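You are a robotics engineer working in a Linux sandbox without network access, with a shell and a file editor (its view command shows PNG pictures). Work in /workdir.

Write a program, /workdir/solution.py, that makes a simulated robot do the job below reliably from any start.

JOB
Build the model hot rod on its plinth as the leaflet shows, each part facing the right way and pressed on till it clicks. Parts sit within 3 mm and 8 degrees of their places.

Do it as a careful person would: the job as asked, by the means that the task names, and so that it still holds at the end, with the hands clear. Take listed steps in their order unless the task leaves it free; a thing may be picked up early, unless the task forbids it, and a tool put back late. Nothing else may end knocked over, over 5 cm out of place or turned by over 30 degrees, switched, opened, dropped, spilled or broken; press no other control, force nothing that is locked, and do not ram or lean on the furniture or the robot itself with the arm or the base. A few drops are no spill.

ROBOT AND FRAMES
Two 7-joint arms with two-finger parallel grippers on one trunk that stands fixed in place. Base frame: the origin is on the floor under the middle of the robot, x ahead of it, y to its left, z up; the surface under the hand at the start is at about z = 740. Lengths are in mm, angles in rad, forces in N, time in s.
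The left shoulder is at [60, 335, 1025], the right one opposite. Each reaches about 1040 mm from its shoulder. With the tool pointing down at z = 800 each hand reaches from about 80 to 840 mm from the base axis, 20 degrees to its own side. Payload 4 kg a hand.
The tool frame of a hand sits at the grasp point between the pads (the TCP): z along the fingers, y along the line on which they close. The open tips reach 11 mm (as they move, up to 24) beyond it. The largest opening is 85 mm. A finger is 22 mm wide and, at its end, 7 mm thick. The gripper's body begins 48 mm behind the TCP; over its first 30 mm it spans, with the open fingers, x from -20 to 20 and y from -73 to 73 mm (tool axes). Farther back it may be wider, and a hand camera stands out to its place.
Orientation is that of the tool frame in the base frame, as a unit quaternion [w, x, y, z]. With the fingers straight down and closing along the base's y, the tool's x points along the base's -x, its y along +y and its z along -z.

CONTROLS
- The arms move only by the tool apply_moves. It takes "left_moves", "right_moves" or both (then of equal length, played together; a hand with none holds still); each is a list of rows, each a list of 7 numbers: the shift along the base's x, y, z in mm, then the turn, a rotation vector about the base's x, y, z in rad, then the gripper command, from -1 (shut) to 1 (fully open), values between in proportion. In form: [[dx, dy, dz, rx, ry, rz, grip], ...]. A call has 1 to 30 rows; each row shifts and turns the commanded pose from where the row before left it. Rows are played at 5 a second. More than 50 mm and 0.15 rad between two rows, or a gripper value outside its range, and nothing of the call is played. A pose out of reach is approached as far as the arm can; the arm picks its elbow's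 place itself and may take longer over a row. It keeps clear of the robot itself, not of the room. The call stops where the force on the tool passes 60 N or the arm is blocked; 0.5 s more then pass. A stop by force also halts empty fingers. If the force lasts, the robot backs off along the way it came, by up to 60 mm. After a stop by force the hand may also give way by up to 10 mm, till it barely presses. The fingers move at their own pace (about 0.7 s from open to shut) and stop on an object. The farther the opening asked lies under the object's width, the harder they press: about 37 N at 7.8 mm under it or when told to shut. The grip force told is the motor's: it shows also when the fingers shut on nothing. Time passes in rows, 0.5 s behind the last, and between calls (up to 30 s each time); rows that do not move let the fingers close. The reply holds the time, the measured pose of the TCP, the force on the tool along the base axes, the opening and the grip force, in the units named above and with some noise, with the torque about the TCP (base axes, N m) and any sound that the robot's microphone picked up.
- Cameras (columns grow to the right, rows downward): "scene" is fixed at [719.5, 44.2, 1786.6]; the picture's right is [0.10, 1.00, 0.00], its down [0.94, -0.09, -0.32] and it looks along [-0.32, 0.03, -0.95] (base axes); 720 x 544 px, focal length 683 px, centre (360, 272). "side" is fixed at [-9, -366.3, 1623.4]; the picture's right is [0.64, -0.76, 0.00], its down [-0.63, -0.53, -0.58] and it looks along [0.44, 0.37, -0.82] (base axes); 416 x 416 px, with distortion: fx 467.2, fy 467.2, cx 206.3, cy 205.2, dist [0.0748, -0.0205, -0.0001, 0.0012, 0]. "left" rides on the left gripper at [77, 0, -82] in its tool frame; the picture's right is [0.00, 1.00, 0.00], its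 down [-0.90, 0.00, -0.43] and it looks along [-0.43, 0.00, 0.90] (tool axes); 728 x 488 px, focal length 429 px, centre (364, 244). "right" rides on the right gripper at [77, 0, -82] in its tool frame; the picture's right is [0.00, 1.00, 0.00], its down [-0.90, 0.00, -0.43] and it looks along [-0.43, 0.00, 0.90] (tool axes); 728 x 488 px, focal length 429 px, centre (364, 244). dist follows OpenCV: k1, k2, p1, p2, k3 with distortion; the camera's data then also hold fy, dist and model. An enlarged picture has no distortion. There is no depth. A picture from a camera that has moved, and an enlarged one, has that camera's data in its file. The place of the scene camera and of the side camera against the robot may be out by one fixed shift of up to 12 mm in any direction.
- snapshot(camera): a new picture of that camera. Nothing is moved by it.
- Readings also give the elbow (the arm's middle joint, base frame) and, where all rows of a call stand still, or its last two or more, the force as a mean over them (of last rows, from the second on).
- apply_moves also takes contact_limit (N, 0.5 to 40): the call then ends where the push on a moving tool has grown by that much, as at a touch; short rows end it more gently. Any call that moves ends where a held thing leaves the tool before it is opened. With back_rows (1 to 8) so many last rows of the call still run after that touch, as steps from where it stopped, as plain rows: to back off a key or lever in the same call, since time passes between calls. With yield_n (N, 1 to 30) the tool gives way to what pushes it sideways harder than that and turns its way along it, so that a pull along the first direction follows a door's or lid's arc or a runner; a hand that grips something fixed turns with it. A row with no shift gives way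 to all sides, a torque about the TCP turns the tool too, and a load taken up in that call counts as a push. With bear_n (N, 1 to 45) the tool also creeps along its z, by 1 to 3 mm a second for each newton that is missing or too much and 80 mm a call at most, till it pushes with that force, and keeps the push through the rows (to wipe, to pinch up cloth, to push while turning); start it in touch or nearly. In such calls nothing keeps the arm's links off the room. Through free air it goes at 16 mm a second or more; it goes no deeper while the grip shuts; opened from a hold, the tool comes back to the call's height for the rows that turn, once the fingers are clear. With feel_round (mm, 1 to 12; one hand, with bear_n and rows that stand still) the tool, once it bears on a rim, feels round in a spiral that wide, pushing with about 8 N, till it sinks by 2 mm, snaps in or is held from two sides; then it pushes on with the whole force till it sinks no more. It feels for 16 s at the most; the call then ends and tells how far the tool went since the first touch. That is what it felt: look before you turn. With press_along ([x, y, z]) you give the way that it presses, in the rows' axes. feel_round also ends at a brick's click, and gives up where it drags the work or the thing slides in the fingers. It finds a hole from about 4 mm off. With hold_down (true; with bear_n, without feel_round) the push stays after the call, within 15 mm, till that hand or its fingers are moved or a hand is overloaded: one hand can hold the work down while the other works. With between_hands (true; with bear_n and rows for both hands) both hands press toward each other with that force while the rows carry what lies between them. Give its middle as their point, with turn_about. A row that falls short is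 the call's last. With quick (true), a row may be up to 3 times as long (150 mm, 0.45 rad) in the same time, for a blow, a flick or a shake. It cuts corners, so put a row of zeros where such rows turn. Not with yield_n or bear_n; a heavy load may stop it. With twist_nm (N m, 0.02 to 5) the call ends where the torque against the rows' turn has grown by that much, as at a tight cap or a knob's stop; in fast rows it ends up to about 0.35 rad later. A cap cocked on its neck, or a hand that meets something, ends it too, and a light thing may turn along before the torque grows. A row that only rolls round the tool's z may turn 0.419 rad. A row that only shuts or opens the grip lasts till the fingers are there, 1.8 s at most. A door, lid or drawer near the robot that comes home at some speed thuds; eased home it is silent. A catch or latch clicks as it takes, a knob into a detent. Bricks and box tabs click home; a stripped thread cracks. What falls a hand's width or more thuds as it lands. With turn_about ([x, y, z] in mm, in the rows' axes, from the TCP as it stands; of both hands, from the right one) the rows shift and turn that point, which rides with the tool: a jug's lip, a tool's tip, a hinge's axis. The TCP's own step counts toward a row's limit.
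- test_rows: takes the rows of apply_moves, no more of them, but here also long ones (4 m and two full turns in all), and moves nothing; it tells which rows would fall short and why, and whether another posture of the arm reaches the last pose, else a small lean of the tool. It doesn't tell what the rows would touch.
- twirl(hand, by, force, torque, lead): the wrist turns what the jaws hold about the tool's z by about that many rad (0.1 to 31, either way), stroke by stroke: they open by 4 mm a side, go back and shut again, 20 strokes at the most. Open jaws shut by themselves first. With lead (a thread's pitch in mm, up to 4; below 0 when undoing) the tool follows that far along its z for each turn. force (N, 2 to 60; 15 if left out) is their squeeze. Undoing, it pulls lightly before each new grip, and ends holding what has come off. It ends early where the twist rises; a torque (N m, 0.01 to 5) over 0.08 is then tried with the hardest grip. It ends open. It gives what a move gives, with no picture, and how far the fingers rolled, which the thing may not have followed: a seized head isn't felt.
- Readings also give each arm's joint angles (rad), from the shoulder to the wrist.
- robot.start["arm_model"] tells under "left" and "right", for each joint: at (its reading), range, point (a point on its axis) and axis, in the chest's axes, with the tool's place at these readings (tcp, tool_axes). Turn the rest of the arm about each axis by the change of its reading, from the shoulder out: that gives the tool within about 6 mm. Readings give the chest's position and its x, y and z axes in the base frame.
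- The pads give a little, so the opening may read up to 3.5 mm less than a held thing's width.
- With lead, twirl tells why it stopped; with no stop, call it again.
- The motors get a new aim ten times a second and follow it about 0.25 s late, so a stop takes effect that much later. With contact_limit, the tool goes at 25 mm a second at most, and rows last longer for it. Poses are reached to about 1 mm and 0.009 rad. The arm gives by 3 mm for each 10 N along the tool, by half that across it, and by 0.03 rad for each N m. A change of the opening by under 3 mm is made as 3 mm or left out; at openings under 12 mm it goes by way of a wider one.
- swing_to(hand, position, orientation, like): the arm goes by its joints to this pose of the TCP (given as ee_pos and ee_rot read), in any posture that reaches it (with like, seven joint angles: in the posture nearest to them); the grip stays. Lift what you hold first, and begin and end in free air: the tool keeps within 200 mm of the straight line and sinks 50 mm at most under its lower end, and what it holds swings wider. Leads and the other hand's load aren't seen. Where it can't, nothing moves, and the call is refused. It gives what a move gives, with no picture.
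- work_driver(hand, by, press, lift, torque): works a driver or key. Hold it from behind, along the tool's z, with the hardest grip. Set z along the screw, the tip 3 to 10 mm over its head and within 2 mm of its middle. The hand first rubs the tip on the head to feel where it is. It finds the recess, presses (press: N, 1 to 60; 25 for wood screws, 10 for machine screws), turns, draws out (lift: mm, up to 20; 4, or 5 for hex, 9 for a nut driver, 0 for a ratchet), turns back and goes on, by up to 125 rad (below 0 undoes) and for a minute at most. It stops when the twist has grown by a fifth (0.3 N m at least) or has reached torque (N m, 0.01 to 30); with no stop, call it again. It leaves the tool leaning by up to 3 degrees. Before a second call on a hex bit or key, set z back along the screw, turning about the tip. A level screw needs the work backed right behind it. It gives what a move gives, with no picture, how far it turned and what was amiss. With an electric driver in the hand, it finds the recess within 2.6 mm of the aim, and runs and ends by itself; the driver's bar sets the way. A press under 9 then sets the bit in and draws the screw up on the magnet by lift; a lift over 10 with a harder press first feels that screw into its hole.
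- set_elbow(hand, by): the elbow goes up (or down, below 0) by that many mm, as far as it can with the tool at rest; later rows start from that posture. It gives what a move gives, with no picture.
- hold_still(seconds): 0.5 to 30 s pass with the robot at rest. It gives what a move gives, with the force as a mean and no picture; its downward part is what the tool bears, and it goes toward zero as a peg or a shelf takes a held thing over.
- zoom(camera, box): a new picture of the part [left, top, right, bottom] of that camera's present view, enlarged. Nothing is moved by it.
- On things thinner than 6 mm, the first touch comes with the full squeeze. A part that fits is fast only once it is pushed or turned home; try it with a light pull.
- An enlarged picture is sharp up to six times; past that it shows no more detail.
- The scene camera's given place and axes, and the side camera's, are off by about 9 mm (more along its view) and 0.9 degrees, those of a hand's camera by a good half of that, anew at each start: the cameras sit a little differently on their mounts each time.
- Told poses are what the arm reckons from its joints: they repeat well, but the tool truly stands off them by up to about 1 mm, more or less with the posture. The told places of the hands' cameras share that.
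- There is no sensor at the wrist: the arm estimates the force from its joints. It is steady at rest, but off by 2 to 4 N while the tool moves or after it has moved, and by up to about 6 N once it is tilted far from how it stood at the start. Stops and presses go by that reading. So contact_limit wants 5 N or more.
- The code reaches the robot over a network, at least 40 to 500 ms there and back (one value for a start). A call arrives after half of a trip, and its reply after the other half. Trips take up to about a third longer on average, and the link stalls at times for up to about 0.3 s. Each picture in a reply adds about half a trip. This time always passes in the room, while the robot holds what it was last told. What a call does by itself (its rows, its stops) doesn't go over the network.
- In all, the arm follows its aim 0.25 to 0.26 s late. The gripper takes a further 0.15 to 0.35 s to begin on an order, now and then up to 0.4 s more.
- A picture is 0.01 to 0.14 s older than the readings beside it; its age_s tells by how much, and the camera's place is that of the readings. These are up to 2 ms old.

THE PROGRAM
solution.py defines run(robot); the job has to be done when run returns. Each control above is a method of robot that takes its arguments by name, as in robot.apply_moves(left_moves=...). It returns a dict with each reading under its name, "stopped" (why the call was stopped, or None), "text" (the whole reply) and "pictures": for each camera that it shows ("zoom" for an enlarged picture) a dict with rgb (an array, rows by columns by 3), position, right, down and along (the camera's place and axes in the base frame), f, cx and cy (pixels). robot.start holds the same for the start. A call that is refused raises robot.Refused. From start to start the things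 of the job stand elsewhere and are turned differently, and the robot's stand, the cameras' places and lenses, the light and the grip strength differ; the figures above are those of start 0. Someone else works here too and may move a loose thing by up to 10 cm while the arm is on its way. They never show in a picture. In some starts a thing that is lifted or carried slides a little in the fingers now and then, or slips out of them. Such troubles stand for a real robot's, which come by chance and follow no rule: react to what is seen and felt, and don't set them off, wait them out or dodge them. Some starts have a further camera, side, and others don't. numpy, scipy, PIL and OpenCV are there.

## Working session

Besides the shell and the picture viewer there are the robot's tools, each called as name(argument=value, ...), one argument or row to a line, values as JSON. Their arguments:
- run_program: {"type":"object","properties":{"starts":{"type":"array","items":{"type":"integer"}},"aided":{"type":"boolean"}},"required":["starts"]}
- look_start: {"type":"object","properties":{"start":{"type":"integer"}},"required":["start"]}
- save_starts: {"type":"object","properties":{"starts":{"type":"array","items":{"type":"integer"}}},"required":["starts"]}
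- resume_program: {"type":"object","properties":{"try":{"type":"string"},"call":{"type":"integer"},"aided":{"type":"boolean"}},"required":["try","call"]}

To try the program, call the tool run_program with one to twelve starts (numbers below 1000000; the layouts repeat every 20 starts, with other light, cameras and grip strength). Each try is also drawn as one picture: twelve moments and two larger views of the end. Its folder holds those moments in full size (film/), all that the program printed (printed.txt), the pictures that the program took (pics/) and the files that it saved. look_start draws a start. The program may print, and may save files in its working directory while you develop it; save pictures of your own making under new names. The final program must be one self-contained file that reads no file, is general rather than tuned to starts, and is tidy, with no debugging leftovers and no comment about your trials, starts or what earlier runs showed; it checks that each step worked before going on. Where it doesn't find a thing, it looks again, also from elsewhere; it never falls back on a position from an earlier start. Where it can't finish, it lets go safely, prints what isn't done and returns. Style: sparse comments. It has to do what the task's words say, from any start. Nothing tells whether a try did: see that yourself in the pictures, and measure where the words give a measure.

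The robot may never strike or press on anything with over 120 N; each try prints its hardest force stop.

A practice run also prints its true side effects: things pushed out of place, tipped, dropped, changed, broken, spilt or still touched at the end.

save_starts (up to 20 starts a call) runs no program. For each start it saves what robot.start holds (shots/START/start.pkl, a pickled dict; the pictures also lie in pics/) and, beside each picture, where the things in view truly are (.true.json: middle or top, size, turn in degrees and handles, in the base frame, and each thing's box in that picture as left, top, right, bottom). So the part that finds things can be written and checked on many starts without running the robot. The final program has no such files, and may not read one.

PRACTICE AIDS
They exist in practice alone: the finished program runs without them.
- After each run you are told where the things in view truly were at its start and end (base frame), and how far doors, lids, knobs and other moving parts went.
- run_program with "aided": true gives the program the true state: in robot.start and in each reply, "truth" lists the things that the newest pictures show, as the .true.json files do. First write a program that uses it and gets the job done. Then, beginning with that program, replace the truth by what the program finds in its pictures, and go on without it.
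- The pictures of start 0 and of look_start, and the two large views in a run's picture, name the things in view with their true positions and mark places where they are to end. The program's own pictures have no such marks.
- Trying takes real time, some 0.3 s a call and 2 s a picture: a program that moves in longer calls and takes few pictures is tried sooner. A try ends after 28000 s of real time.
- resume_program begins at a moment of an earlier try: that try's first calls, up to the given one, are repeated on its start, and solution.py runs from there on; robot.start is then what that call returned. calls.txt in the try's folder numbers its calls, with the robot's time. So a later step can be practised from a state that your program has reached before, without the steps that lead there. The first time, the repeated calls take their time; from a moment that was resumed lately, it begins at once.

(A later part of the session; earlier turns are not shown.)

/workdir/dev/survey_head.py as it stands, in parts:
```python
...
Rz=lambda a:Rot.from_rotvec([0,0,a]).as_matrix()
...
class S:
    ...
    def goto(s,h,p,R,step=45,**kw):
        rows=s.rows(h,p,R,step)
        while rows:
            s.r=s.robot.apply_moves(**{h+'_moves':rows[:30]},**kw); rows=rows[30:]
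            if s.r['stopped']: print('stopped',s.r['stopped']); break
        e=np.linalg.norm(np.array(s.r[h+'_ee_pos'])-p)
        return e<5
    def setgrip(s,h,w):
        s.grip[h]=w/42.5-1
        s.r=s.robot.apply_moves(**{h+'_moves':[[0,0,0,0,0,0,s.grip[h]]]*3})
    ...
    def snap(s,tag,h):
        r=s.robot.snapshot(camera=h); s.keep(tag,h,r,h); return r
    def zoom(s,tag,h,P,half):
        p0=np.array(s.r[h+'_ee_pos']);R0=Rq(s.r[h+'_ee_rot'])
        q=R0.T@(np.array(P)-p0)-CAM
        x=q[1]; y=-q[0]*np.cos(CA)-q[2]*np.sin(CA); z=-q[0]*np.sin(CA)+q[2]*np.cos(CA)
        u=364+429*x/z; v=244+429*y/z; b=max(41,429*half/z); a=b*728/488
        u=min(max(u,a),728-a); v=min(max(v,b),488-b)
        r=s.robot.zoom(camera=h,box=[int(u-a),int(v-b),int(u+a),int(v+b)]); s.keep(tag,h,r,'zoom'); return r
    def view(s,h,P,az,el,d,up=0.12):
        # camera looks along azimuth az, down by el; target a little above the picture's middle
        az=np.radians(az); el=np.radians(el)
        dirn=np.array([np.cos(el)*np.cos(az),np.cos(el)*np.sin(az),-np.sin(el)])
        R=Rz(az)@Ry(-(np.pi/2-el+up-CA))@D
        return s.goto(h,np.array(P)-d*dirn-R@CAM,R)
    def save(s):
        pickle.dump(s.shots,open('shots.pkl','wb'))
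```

run_program(
  starts=[0],
  aided=true,
)

```text
start 0: the program ran to its end; ended at 114 s after 108 calls; force stops 0; side effects: none; picture: runs/004_start0/film.png
truly, at the start (base frame, mm): chassis plinth middle [520.0, 70.0, 767.0], turned -90.0 degrees; narrow wheel middle [339.0, 421.0, 768.0], turned -87.0 degrees; narrow wheel middle [344.0, 331.0, 768.0], turned -87.0 degrees; wide wheel middle [361.0, -154.0, 773.0], turned -96.0 degrees; wide wheel middle [352.0, -244.0, 773.0], turned -96.0 degrees; engine block middle [435.0, 259.0, 766.0], turned -139.0 degrees; ribbed blower middle [642.0, 350.0, 750.0], turned 82.0 degrees; air scoop middle [445.0, 495.0, 751.0], turned -164.0 degrees; radiator middle [604.0, 292.0, 754.0], turned -126.0 degrees; headlamp bar middle [438.0, 370.0, 754.0], turned 88.0 degrees; exhaust stack middle [522.0, 415.0, 765.0], turned 90.0 degrees; exhaust stack middle [567.0, 408.0, 755.0], turned -1.0 degrees; car body middle [438.0, -210.0, 766.0], turned 43.0 degrees; bucket seat middle [567.0, -323.0, 759.0], turned -173.0 degrees; bucket seat middle [400.0, -278.0, 755.0], turned -12.0 degrees; steering column middle [431.0, -326.0, 754.0], turned -89.0 degrees
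truly, at the end (base frame, mm): chassis plinth middle [520.0, 70.0, 767.0], turned -90.0 degrees; narrow wheel middle [339.0, 421.0, 768.0], turned -87.0 degrees; narrow wheel middle [344.0, 331.0, 768.0], turned -87.0 degrees; wide wheel middle [361.0, -154.0, 773.0], turned -96.0 degrees; wide wheel middle [352.0, -244.0, 773.0], turned -96.0 degrees; engine block middle [435.0, 259.0, 766.0], turned -139.0 degrees; ribbed blower middle [642.0, 350.0, 750.0], turned 82.0 degrees; air scoop middle [445.0, 495.0, 751.0], turned -164.0 degrees; radiator middle [604.0, 292.0, 754.0], turned -126.0 degrees; headlamp bar middle [438.0, 370.0, 754.0], turned 88.0 degrees; exhaust stack middle [522.0, 415.0, 765.0], turned 90.0 degrees; exhaust stack middle [567.0, 408.0, 755.0], turned -1.0 degrees; car body middle [438.0, -210.0, 766.0], turned 43.0 degrees; bucket seat middle [567.0, -323.0, 759.0], turned -173.0 degrees; bucket seat middle [400.0, -278.0, 755.0], turned -12.0 degrees; steering column middle [431.0, -326.0, 754.0], turned -89.0 degrees
linth', 'centre': [520.0, 70.0, 767.0], 'size': [270.0, 124.0, 54.0], 'yaw': -90.0, 'tilt': 0, 'foot_top_z': [740.0, 794.0]}, {'name': 'narrow wheel', 'centre': [339.0, 421.0, 768.0], 'size': [39.0, 39.0, 12.0], 'yaw': -87.0, 'tilt': 90, 'foot_top_z': [748.0, 787.0]}, {'name': 'narrow wheel', 'centre': [344.0, 331.0, 768.0], 'size': [39.0, 39.0, 12.0], 'yaw': -87.0, 'tilt': 90, 'foot_top_z': [748.0, 787.0]}, {'name': 'wide wheel', 'centre': [361.0, -154.0, 773.0], 'size': [49.0, 49.0, 22.0], 'yaw': -96.0, 'tilt': 90, 'foot_top_z': [748.0, 797.0]}, {'name': 'wide wheel', 'centre': [352.0, -244.0, 773.0], 'size': [49.0, 49.0, 22.0], 'yaw': -96.0, 'tilt': 90, 'foot_top_z': [748.0, 797.0]}, {'name': 'engine block', 'centre':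 [435.0, 259.0, 766.0], 'size': [56.0, 42.0, 36.0], 'yaw': -139.0, 'tilt': 0, 'foot_top_z': [748.0, 784.0]}, {'name': 'ribbed blower', 'centre': [642.0, 350.0, 750.0], 'size': [40.0, 20.0, 20.0], 'yaw': 82.0, 'tilt': 90, 'foot_top_z': [740.0, 760.0]}, {'name': 'air scoop', 'centre': [445.0, 495.0, 751.0], 'size': [28.0, 26.0, 18.0], 'yaw': -164.0, 'tilt': 90, 'foot_top_z': [735.0, 768.0]}, {'name': 'radiator', 'centre': [604.0, 292.0, 754.0], 'size': [12.0, 34.0, 45.0], 'yaw': -126.0, 'tilt': 90, 'foot_top_z': [748.0, 760.0]}, {'name': 'headlamp bar', 'centre': [438.0, 370.0, 754.0], 'size': [12.0, 58.0, 23.0], 'yaw': 88.0, 'tilt': 90, 'foot_top_z': [748.0, 760.0]}, {'name': 'exhaust stack', 'centre': [522.0, 415.0, 765.0], 'size': [34.0, 17.0, 33.0], 'yaw': 90.0, 'tilt': 0, 'foot_top_z': [748.0, 781.0]}, {'name': 'exhaust stack', 'centre': [567.0, 408.0, 755.0], 'size': [34.0, 17.0, 33.0], 'yaw': -1.0, 'tilt': 102, 'foot_top_z': [743.0, 767.0]}, {'name': 'car body', 'centre': [438.0, -210.0, 766.0], 'size': [76.0, 58.0, 37.0], 'yaw': 43.0, 'tilt': 0, 'foot_top_z': [748.0, 785.0]}, {'name': 'bucket seat', 'centre': [567.0, -323.0, 759.0], 'size': [30.0, 22.0, 44.0], 'yaw': -173.0, 'tilt': 90, 'foot_top_z': [748.0, 770.0]}, {'name': 'bucket seat', 'centre': [400.0, -278.0, 755.0], 'size': [30.0, 22.0, 44.0], 'yaw': -12.0, 'tilt': 90, 'foot_top_z': [740.0, 770.0]}, {'name': 'steering column', 'centre': [431.0, -326.0, 754.0], 'size': [23.0, 23.0, 43.0], 'yaw': -89.0, 'tilt': 97, 'foot_top_z': [739.0, 768.0]}]
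left 0 90 10.100971698760986
left 0 40 16.364181756973267
left -60 35 25.539170265197754
left 50 35 33.16030144691467
right 0 90 39.14212727546692
right 0 40 41.99227499961853
right 60 35 43.51616716384888
right -50 35 48.47532916069031
```

```bash
cd /workdir; head -c 2500 runs/004_start0/printed.txt; echo; cat > dev/sheet.py <<'EOF'
import pickle,sys,cv2,numpy as np
def load(run):
    import glob
    S=pickle.load(open(glob.glob(f'/workdir/runs/{run}*/shots.pkl')[0],'rb'))
    for s in S: s['pic']['rgb']=cv2.imdecode(s['pic']['rgb'],1)[...,::-1].copy()
    return S
def sheet(ims,out,cols=4,size=None):
    if size: ims=[cv2.resize(i,size,interpolation=cv2.INTER_AREA) for i in ims]
    h=max(i.shape[0] for i in ims); w=max(i.shape[1] for i in ims)
    ims=[np.pad(i,((0,h-i.shape[0]),(0,w-i.shape[1]),(0,0))) for i in ims]
    while len(ims)%cols: ims.append(np.zeros_like(ims[0]))
    cv2.imwrite(out,np.vstack([np.hstack(ims[i:i+cols]) for i in range(0,len(ims),cols)])[...,::-1])
if __name__=='__main__':
    S=load(sys.argv[1]); ims=[]
    for k,s in enumerate(S):
        if any(t in s['tag'] for t in sys.argv[2].split(',')):
            im=s['pic']['rgb']
            if len(sys.argv)<=3: im=im[:,120:608].copy()
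            cv2.putText(im,str(k),(5,25),0,0.8,(255,0,255),2); ims.append(im)
    sheet(ims,'/workdir/pics/s.png',4 if len(sys.argv)<=3 else int(sys.argv[3]))
EOF
python3 dev/sheet.py 004 engine,blower,scoop
```

```text
/workdir/runs/004_start0 2 True
['Refused', 'start']
{'stopped': None, 'text': 'left hand would fall short: row 2 (row 2: joint 4, 6 at its end (1 is at the shoulder); short by 646.0 mm and 0.0 rad; no clear posture reaches the last pose from here)', 'left hand would fall short': 'row 2 (row 2: joint 4, 6 at its end (1 is at the shoulder); short by 646.0 mm and 0.0 rad; no clear posture reaches the last pose from here)', 'truth': [{'name': 'chassis plinth', 'centre': [520.0, 70.0, 767.0], 'size': [270.0, 124.0, 54.0], 'yaw': -90.0, 'tilt': 0, 'foot_top_z': [740.0, 794.0]}, {'name': 'narrow wheel', 'centre': [339.0, 421.0, 768.0], 'size': [39.0, 39.0, 12.0], 'yaw': -87.0, 'tilt': 90, 'foot_top_z': [748.0, 787.0]}, {'name': 'narrow wheel', 'centre': [344.0, 331.0, 768.0], 'size': [39.0, 39.0, 12.0], 'yaw': -87.0, 'tilt': 90, 'foot_top_z': [748.0, 787.0]}, {'name': 'wide wheel', 'centre': [361.0, -154.0, 773.0], 'size': [49.0, 49.0, 22.0], 'yaw': -96.0, 'tilt': 90, 'foot_top_z': [748.0, 797.0]}, {'name': 'wide wheel', 'centre': [352.0, -244.0, 773.0], 'size': [49.0, 49.0, 22.0], 'yaw': -96.0, 'tilt': 90, 'foot_top_z': [748.0, 797.0]}, {'name': 'engine block', 'centre': [435.0, 259.0, 766.0], 'size': [56.0, 42.0, 36.0], 'yaw': -139.0, 'tilt': 0, 'foot_top_z': [748.0, 784.0]}, {'name': 'ribbed blower', 'centre': [642.0, 350.0, 750.0], 'size': [40.0, 20.0, 20.0], 'yaw': 82.0, 'tilt': 90, 'foot_top_z': [740.0, 760.0]}, {'name': 'air scoop', 'centre': [445.0, 495.0, 751.0], 'size': [28.0, 26.0, 18.0], 'yaw': -164.0, 'tilt': 90, 'foot_top_z': [735.0, 768.0]}, {'name':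 'radiator', 'centre': [604.0, 292.0, 754.0], 'size': [12.0, 34.0, 45.0], 'yaw': -126.0, 'tilt': 90, 'foot_top_z': [748.0, 760.0]}, {'name': 'headlamp bar', 'centre': [438.0, 370.0, 754.0], 'size': [12.0, 58.0, 23.0], 'yaw': 88.0, 'tilt': 90, 'foot_top_z': [748.0, 760.0]}, {'name': 'exhaust stack', 'centre': [522.0, 415.0, 765.0], 'size': [34.0, 17.0, 33.0], 'yaw': 90.0, 'tilt': 0, 'foot_top_z': [748.0, 781.0]}, {'name': 'exhaust stack', 'centre': [567.0, 408.0, 755.0], 'size': [34.0, 17.0, 33.0], 'yaw': -1.0, 'tilt': 102, 'foot_top_z': [743.0, 767.0]}, {'name': 'car body', 'centre': [438.0, -210.0, 766.0], 'size': [76.0, 58.0, 37.0], 'yaw': 43.0, 'tilt': 0, 'foot_top_z': [748.0, 785.0]}, {'name': 'bucket seat', 'centre': [567.0, -323.0, 759.0], 'size': [30.0, 22.0, 44.0], 'yaw': -173.0, 'tilt': 90, 'foot_top_z': [748.0, 770.0]}, {'name': 'bucket seat', 'centre': [400.0, -278.0, 755.0], 'size': [30.0, 
```

View /workdir/pics/s.png

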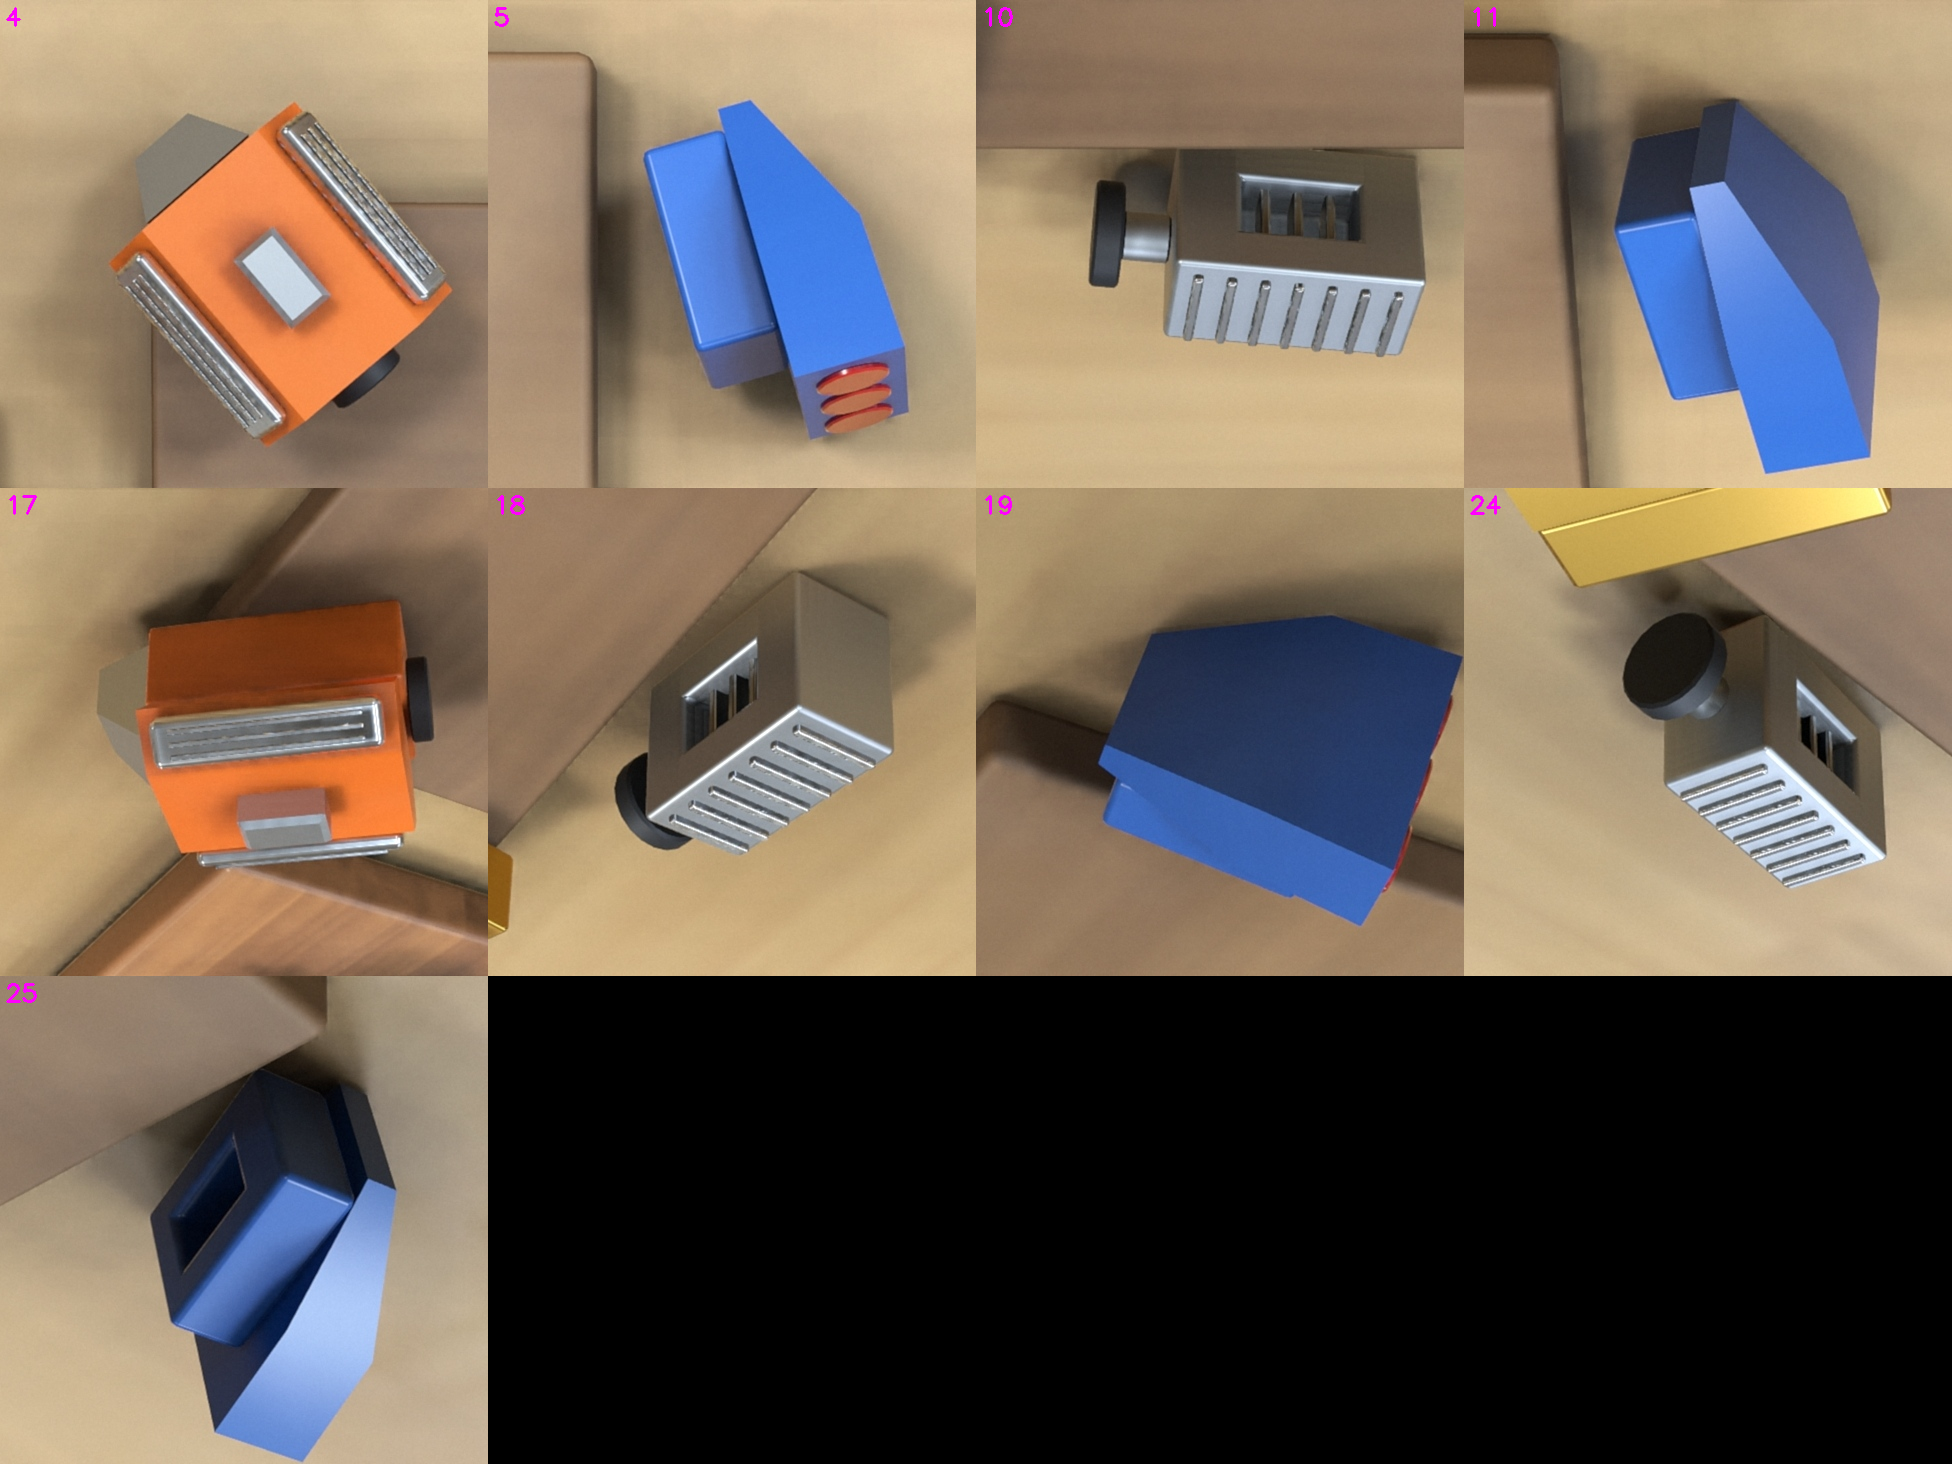

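```bash
cd /workdir; python3 dev/sheet.py 004 radiator,headlamp,exhaust; cp pics/s.png pics/s1.png; python3 dev/sheet.py 004 seat,steer,body,wheel; python3 -c "
import cv2
a=cv2.imread('pics/s.png'); print(a.shape); cv2.imwrite('pics/s.png',cv2.resize(a,None,fx=0.75,fy=0.75,interpolation=cv2.INTER_AREA))"
```

```text
(2440, 1952, 3)
```

View /workdir/pics/s1.png

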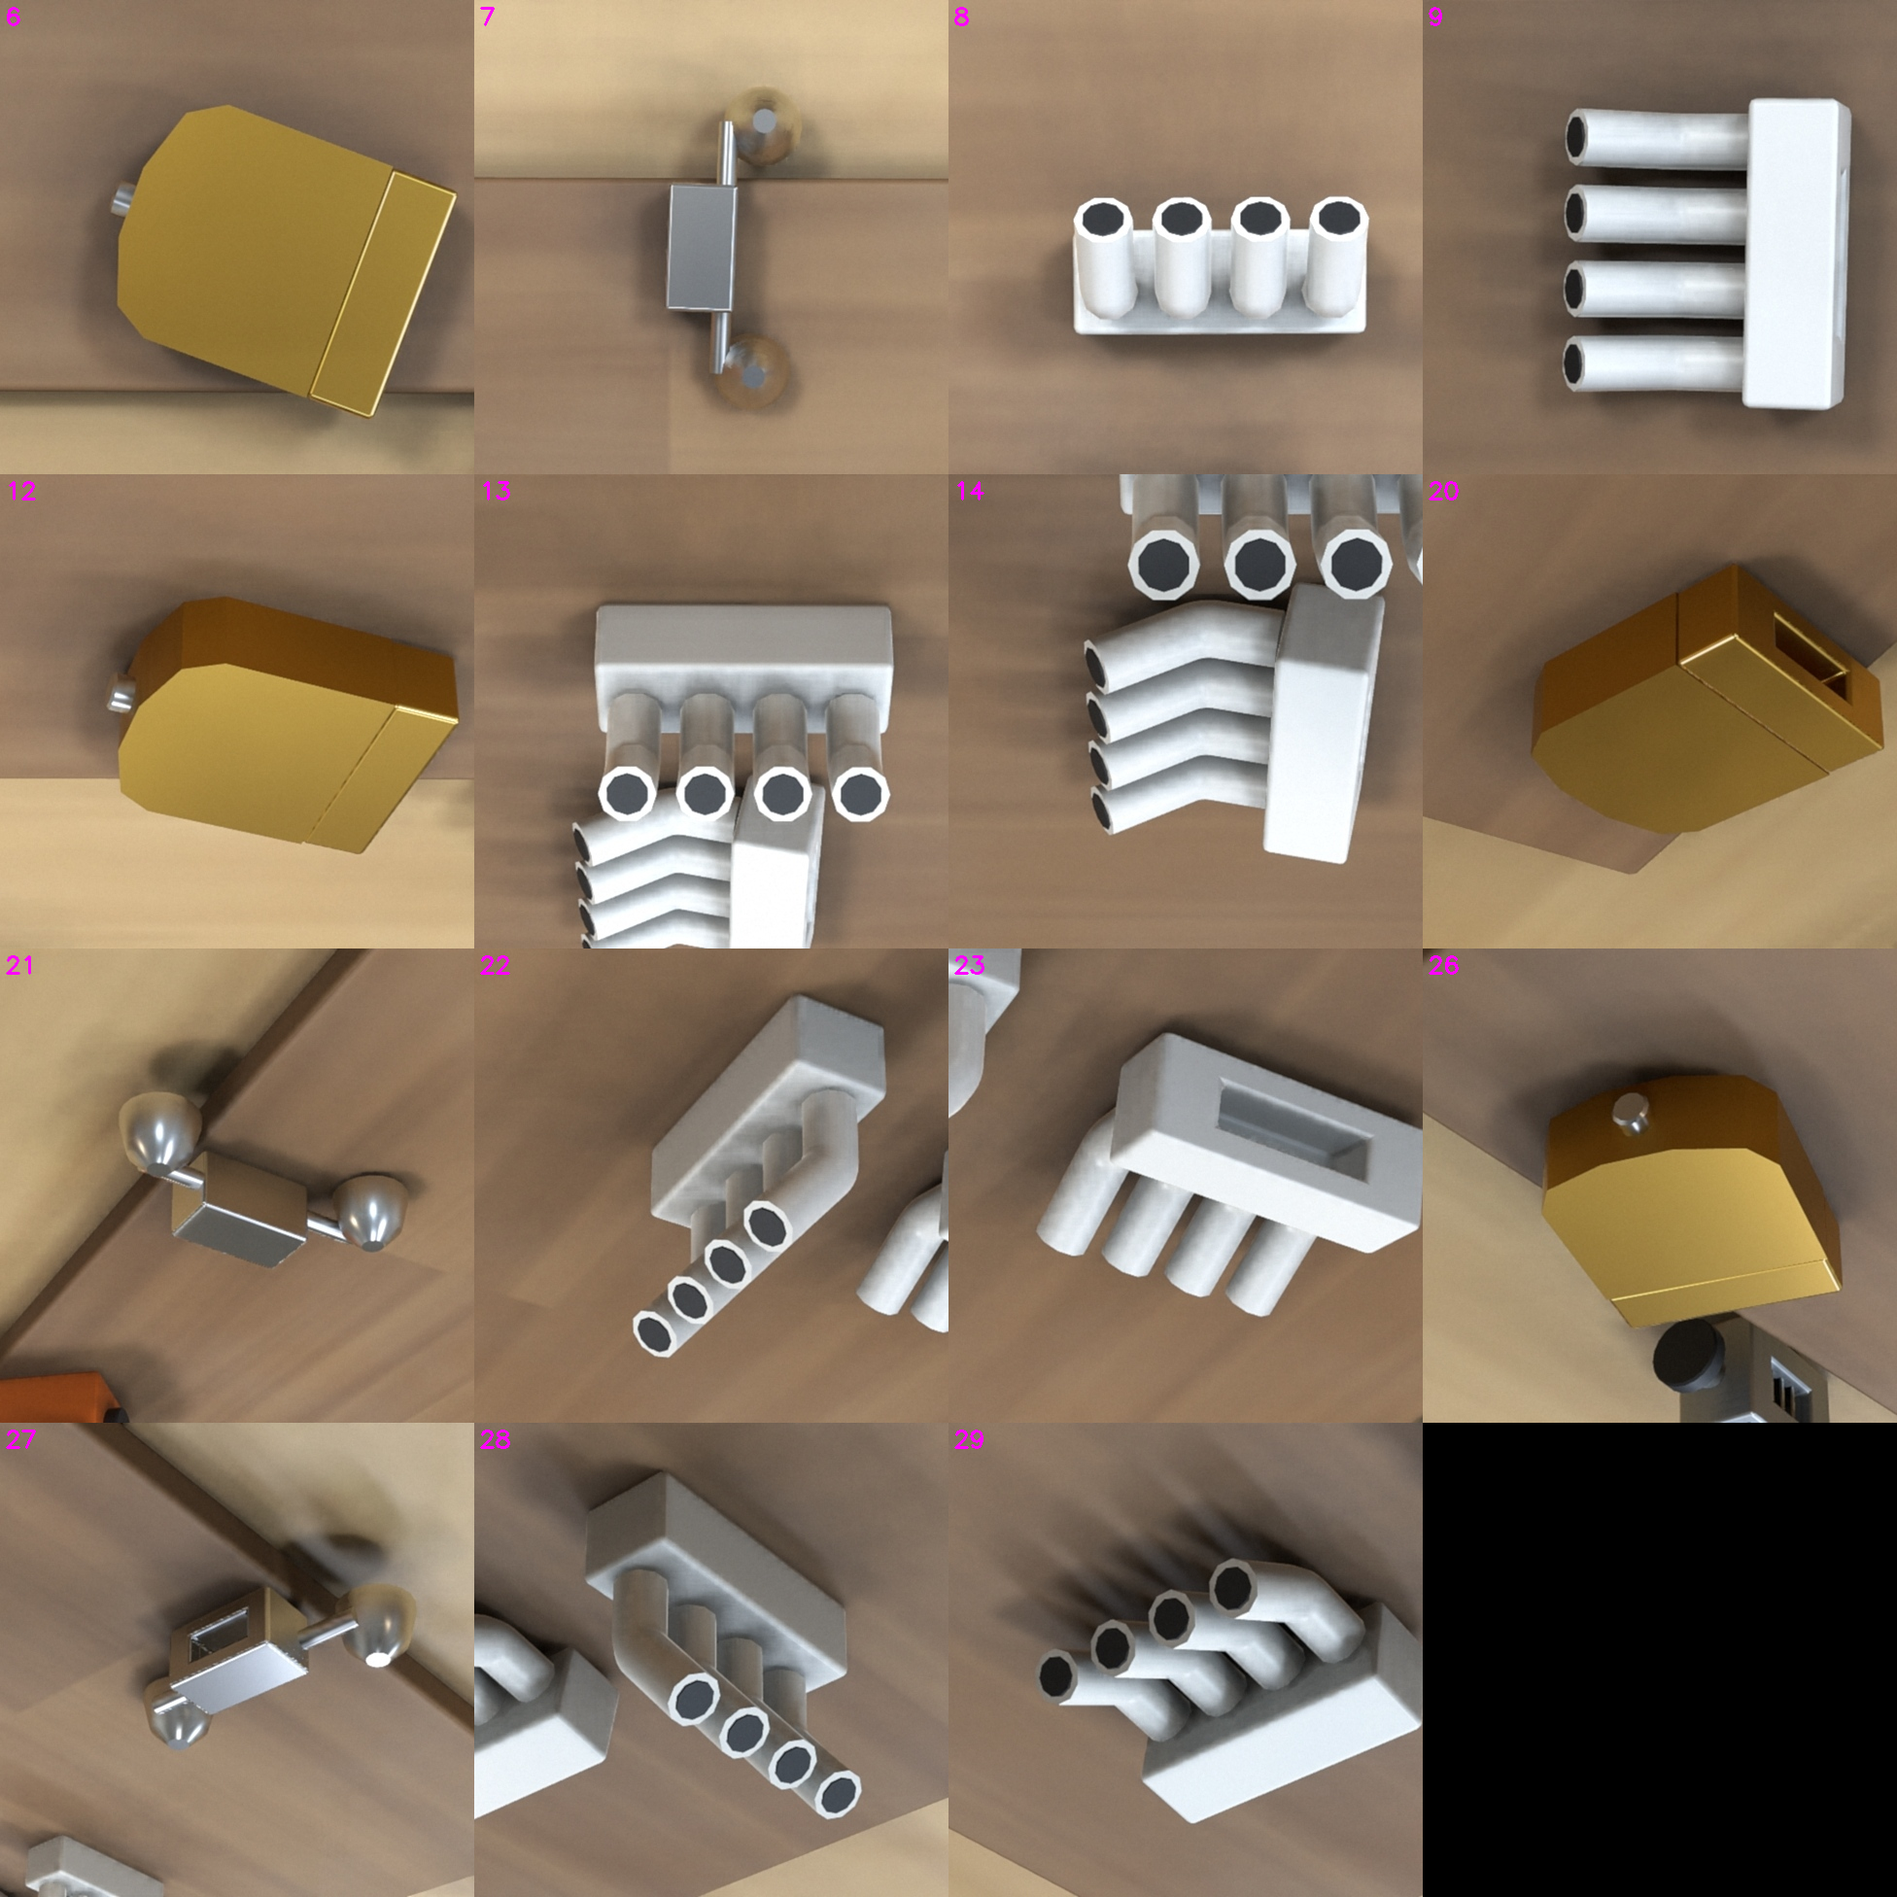

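View /workdir/pics/s.png

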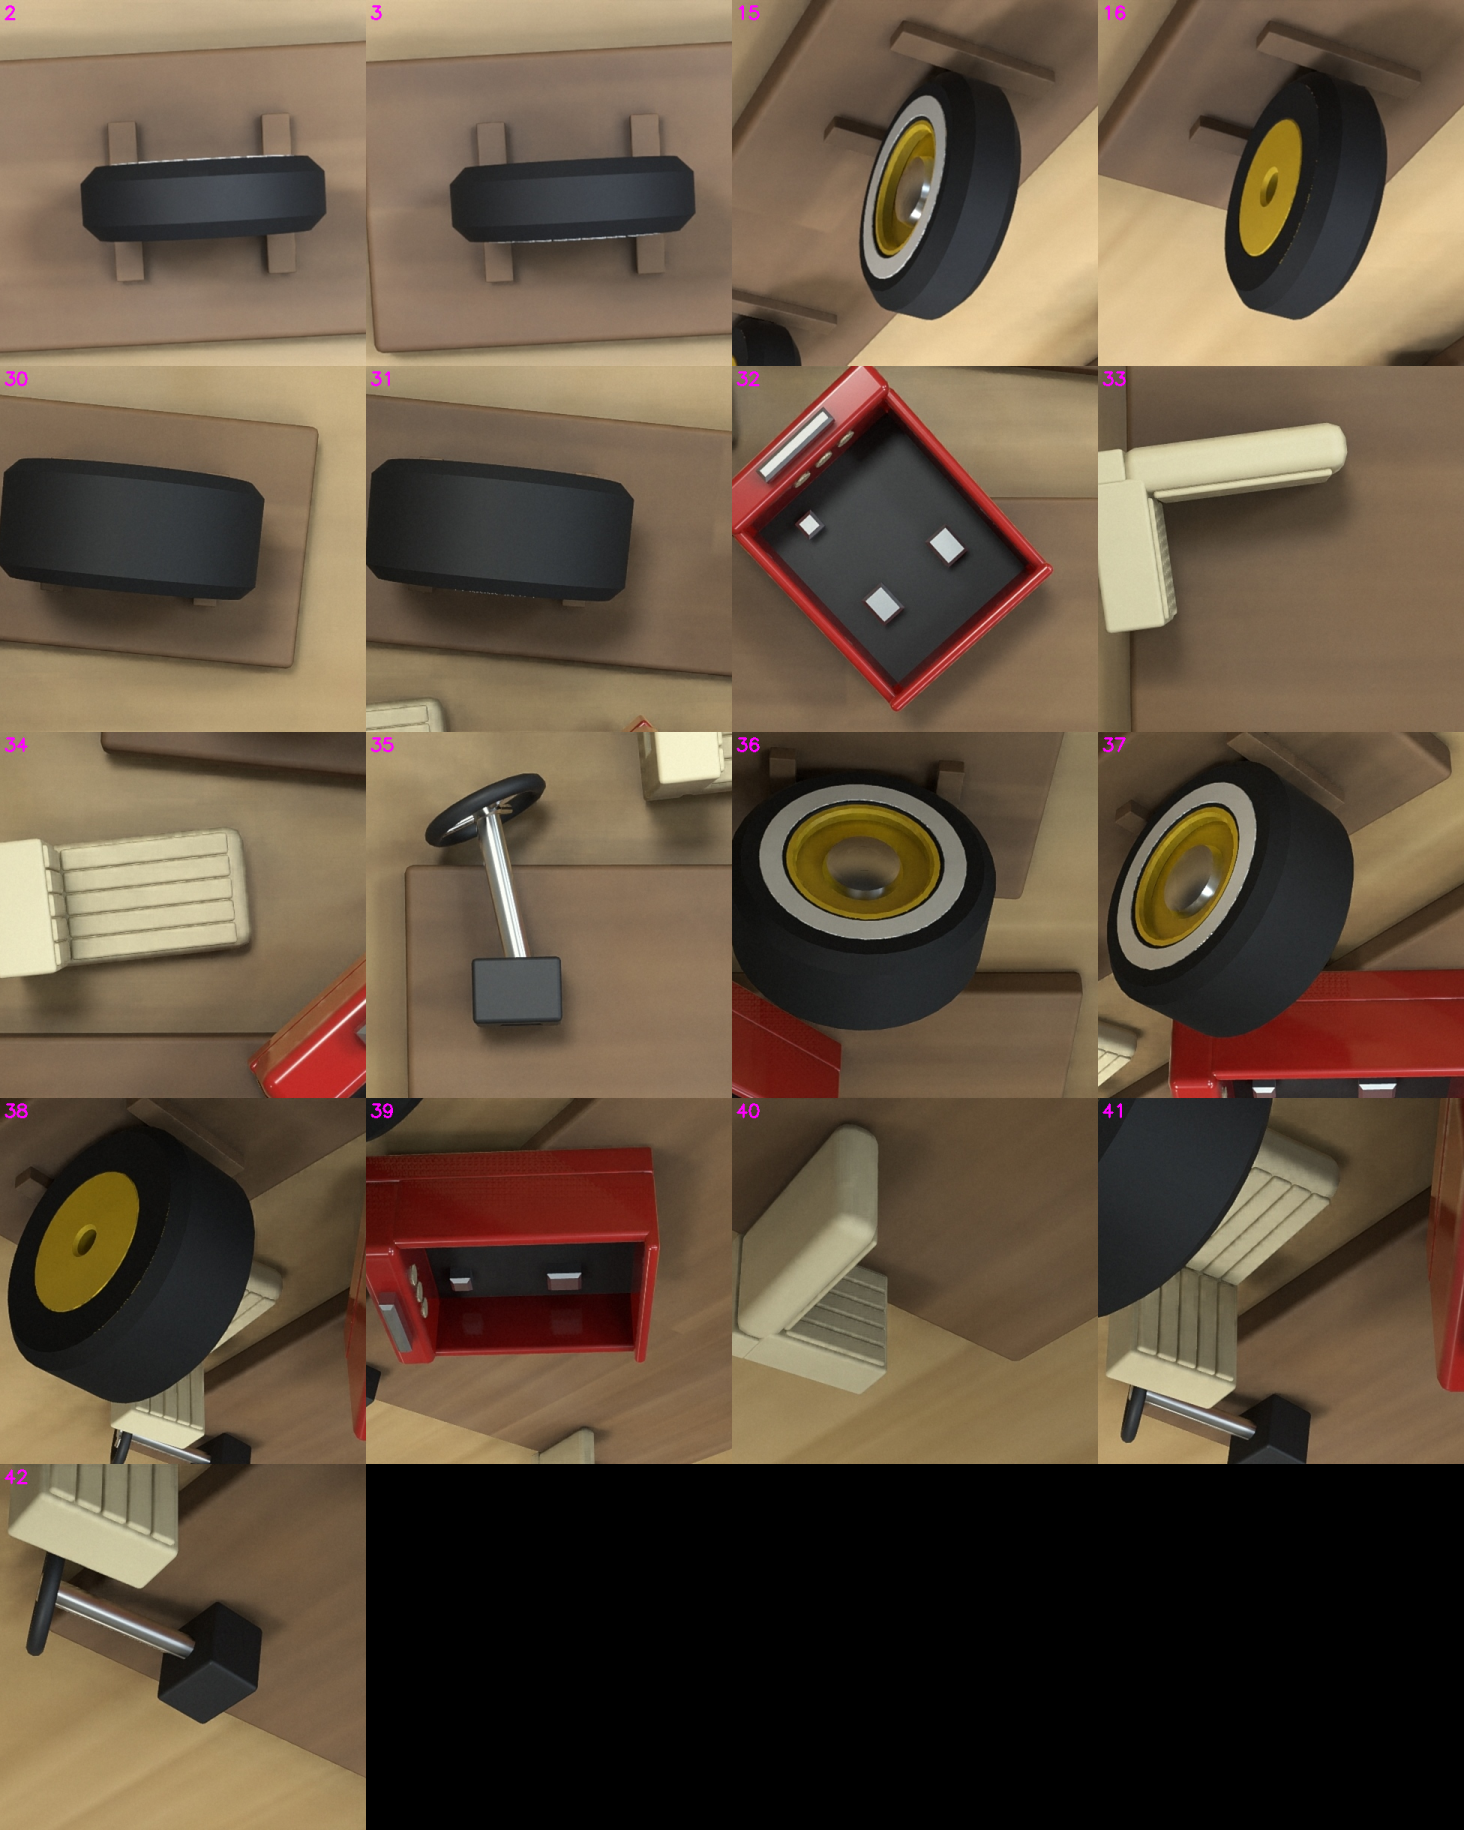

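```bash
cd /workdir; cat dev/survey_head.py > solution.py; cat >> solution.py <<'EOF'
def ground(p,u,v,z):
    d=p['along']+p['right']*(u-p['cx'])/p['f']+p['down']*(v-p['cy'])/p['f']
    return p['position']+d*(z-p['position'][2])/d[2]
def run(robot):
    s=S(robot); t0=time.time()
    sc=robot.start['pictures']['right']
    X={'windscreen':ground(sc,408,251,754),'rollbar':ground(sc,355,285,775),'tank':ground(sc,316,328,752)}
    print(X)
    s.goto('right',[400,-450,1050],D)
    for h in ('left','right'):
        sg=1 if h=='left' else -1
        C=np.array([520,70,785.])
        for az,el,d in ((0,90,300),(-60*sg,80,280),(-120*sg,85,300),(70*sg,85,300),(0,55,300),(-50*sg,50,300),(-85*sg,35,300),(0,25,260)):
            ok=s.view(h,C,az,el,d); print(h,az,el,ok)
            s.snap('plinth',h)
            for dy in (-75,0,75): s.zoom('chassis',h,C+[0,dy,0],42)
        s.goto(h,[400,sg*300,1050],D)
        if h=='right':
            for az,el,d in ((0,90,230),(0,55,260),(60,45,260),(90,25,230),(30,45,260),(-45,50,240)):
                for n,P in X.items():
                    if s.view(h,P,az,el,d): s.zoom(n,h,P,42 if n=='rollbar' else 32)
            s.view(h,[800,-150,850],70,20,380); s.snap('stand',h)
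            s.view(h,[800,-150,850],45,45,400); s.snap('stand',h)
        s.goto(h,[400,450*sg,1050],D)
    # the right hand seen by the left camera
    P=np.array([450,-150,1000.])
    for R in (D,Rz(np.pi/2)@D):
        s.goto('right',P,R)
        s.view('left',P+[0,0,70],-90,0,330,up=0.15)
        for w in (85,50,25,0):
            s.setgrip('right',w); s.setgrip('right',w)
            s.zoom('gripper','left',P+[0,0,80],125)
            s.zoom('finger','left',P+[0,0,20],55)
            s.snap('own','right')
    print(time.time()-t0)
    s.save()
EOF
```

```text
(no output)
```

run_program(
  starts=[0],
)

```text
start 0: the program ran to its end; ended at 147 s after 164 calls; force stops 0; side effects: none; picture: runs/005_start0/film.png
truly, at the start (base frame, mm): chassis plinth middle [520.0, 70.0, 767.0], turned -90.0 degrees; narrow wheel middle [339.0, 421.0, 768.0], turned -87.0 degrees; narrow wheel middle [344.0, 331.0, 768.0], turned -87.0 degrees; wide wheel middle [361.0, -154.0, 773.0], turned -96.0 degrees; wide wheel middle [352.0, -244.0, 773.0], turned -96.0 degrees; engine block middle [435.0, 259.0, 766.0], turned -139.0 degrees; ribbed blower middle [642.0, 350.0, 750.0], turned 82.0 degrees; air scoop middle [445.0, 495.0, 751.0], turned -164.0 degrees; radiator middle [604.0, 292.0, 754.0], turned -126.0 degrees; headlamp bar middle [438.0, 370.0, 754.0], turned 88.0 degrees; exhaust stack middle [522.0, 415.0, 765.0], turned 90.0 degrees; exhaust stack middle [567.0, 408.0, 755.0], turned -1.0 degrees; car body middle [438.0, -210.0, 766.0], turned 43.0 degrees; bucket seat middle [567.0, -323.0, 759.0], turned -173.0 degrees; bucket seat middle [400.0, -278.0, 755.0], turned -12.0 degrees; steering column middle [431.0, -326.0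, 754.0], turned -89.0 degrees
truly, at the end (base frame, mm): chassis plinth middle [520.0, 70.0, 767.0], turned -90.0 degrees; narrow wheel middle [339.0, 421.0, 768.0], turned -87.0 degrees; narrow wheel middle [344.0, 331.0, 768.0], turned -87.0 degrees; wide wheel middle [361.0, -154.0, 773.0], turned -96.0 degrees; wide wheel middle [352.0, -244.0, 773.0], turned -96.0 degrees; engine block middle [435.0, 259.0, 766.0], turned -139.0 degrees; ribbed blower middle [642.0, 350.0, 750.0], turned 82.0 degrees; air scoop middle [445.0, 495.0, 751.0], turned -164.0 degrees; radiator middle [604.0, 292.0, 754.0], turned -126.0 degrees; headlamp bar middle [438.0, 370.0, 754.0], turned 88.0 degrees; exhaust stack middle [522.0, 415.0, 765.0], turned 90.0 degrees; exhaust stack middle [567.0, 408.0, 755.0], turned -1.0 degrees; car body middle [438.0, -210.0, 766.0], turned 43.0 degrees; bucket seat middle [567.0, -323.0, 759.0], turned -173.0 degrees; bucket seat middle [400.0, -278.0, 755.0], turned -12.0 degrees; steering column middle [431.0, -326.0, 754.0], turned -89.0 degrees
{'windscreen': array([ 544.60480242, -147.16046563,  754.        ]), 'rollbar': array([ 574.5348306 , -204.06261793,  775.        ]), 'tank': array([ 647.48135047, -251.15195222,  752.        ])}
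left 0 90 True
left -60 80 True
left -120 85 False
left 70 85 True
left 0 55 True
left -50 50 True
left -85 35 False
left 0 25 True
right 0 90 False
right 60 80 False
right 120 85 False
right -70 85 True
right 0 55 True
right 50 50 True
right 85 35 False
right 0 25 True
73.02820444107056
```

```bash
cd /workdir; python3 - <<'EOF'
import sys; sys.path.insert(0,'dev')
from sheet import *
S=load('005')
for k,s in enumerate(S):
    if s['tag']=='plinth': print(k,s['hand'],s['state'][s['hand']+'_ee_pos'],s['state'][s['hand']+'_joint angles'])
ims=[]
for k,s in enumerate(S):
    if s['tag'] in('gripper','finger') and k>=len(S)-24:
        im=s['pic']['rgb'][::-1,::-1].copy(); cv2.putText(im,str(k),(5,25),0,0.8,(255,0,255),2); ims.append(im)
sheet([ims[i] for i in (0,1,4,5,6,7,8,9,15)],'pics/s.png',3,(600,402))
EOF
```

```text
0 left [567.2, 69.9, 983.3] [0.272, 1.014, -0.571, 0.553, 0.298, 1.92, 2.538]
4 left [527.2, 57.8, 967.6] [0.106, 1.051, -1.365, 1.052, 1.007, 1.813, 3.065]
8 left [523.0, 55.3, 969.6] [0.129, 1.232, -1.756, 1.066, 1.337, 2.051, 3.058]
12 left [530.5, 97.5, 986.6] [-0.246, 0.89, -1.281, 1.29, 0.641, 1.41, 1.016]
16 left [444.4, 69.4, 973.3] [-0.129, 0.752, -1.454, 1.772, 1.063, 1.328, 1.583]
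20 left [461.1, 139.9, 966.2] [-0.583, 1.03, -1.824, 1.951, 1.19, 1.269, 2.541]
24 left [495.4, 185.9, 945.0] [-0.398, 1.789, -2.571, 1.883, 1.529, 2.023, 3.065]
28 left [395.5, 69.3, 893.9] [0.307, 1.232, -1.59, 2.339, 1.731, 2.049, 0.579]
32 right [551.8, 22.2, 988.4] [0.457, 1.136, -0.801, 0.274, 0.532, 2.033, 2.41]
36 right [529.0, 76.5, 970.1] [0.543, 1.23, -1.597, 0.445, 1.424, 2.051, 3.065]
40 right [527.9, 76.4, 969.4] [0.539, 1.23, -1.599, 0.457, 1.421, 2.049, 3.065]
44 right [529.1, 42.1, 985.9] [0.091, 1.084, -1.478, 1.028, 0.935, 1.578, 0.766]
48 right [445.7, 70.2, 974.1] [0.288, 0.997, -1.494, 1.41, 1.274, 1.625, 1.475]
52 right [460.5, 0.3, 966.3] [-0.14, 1.124, -1.796, 1.761, 1.365, 1.429, 2.307]
56 right [501.2, -55.2, 940.6] [-0.333, 1.607, -2.176, 1.794, 1.501, 1.574, 3.065]
60 right [396.4, 70.7, 894.3] [0.548, 1.225, -1.442, 1.913, 1.829, 1.946, 0.771]
```

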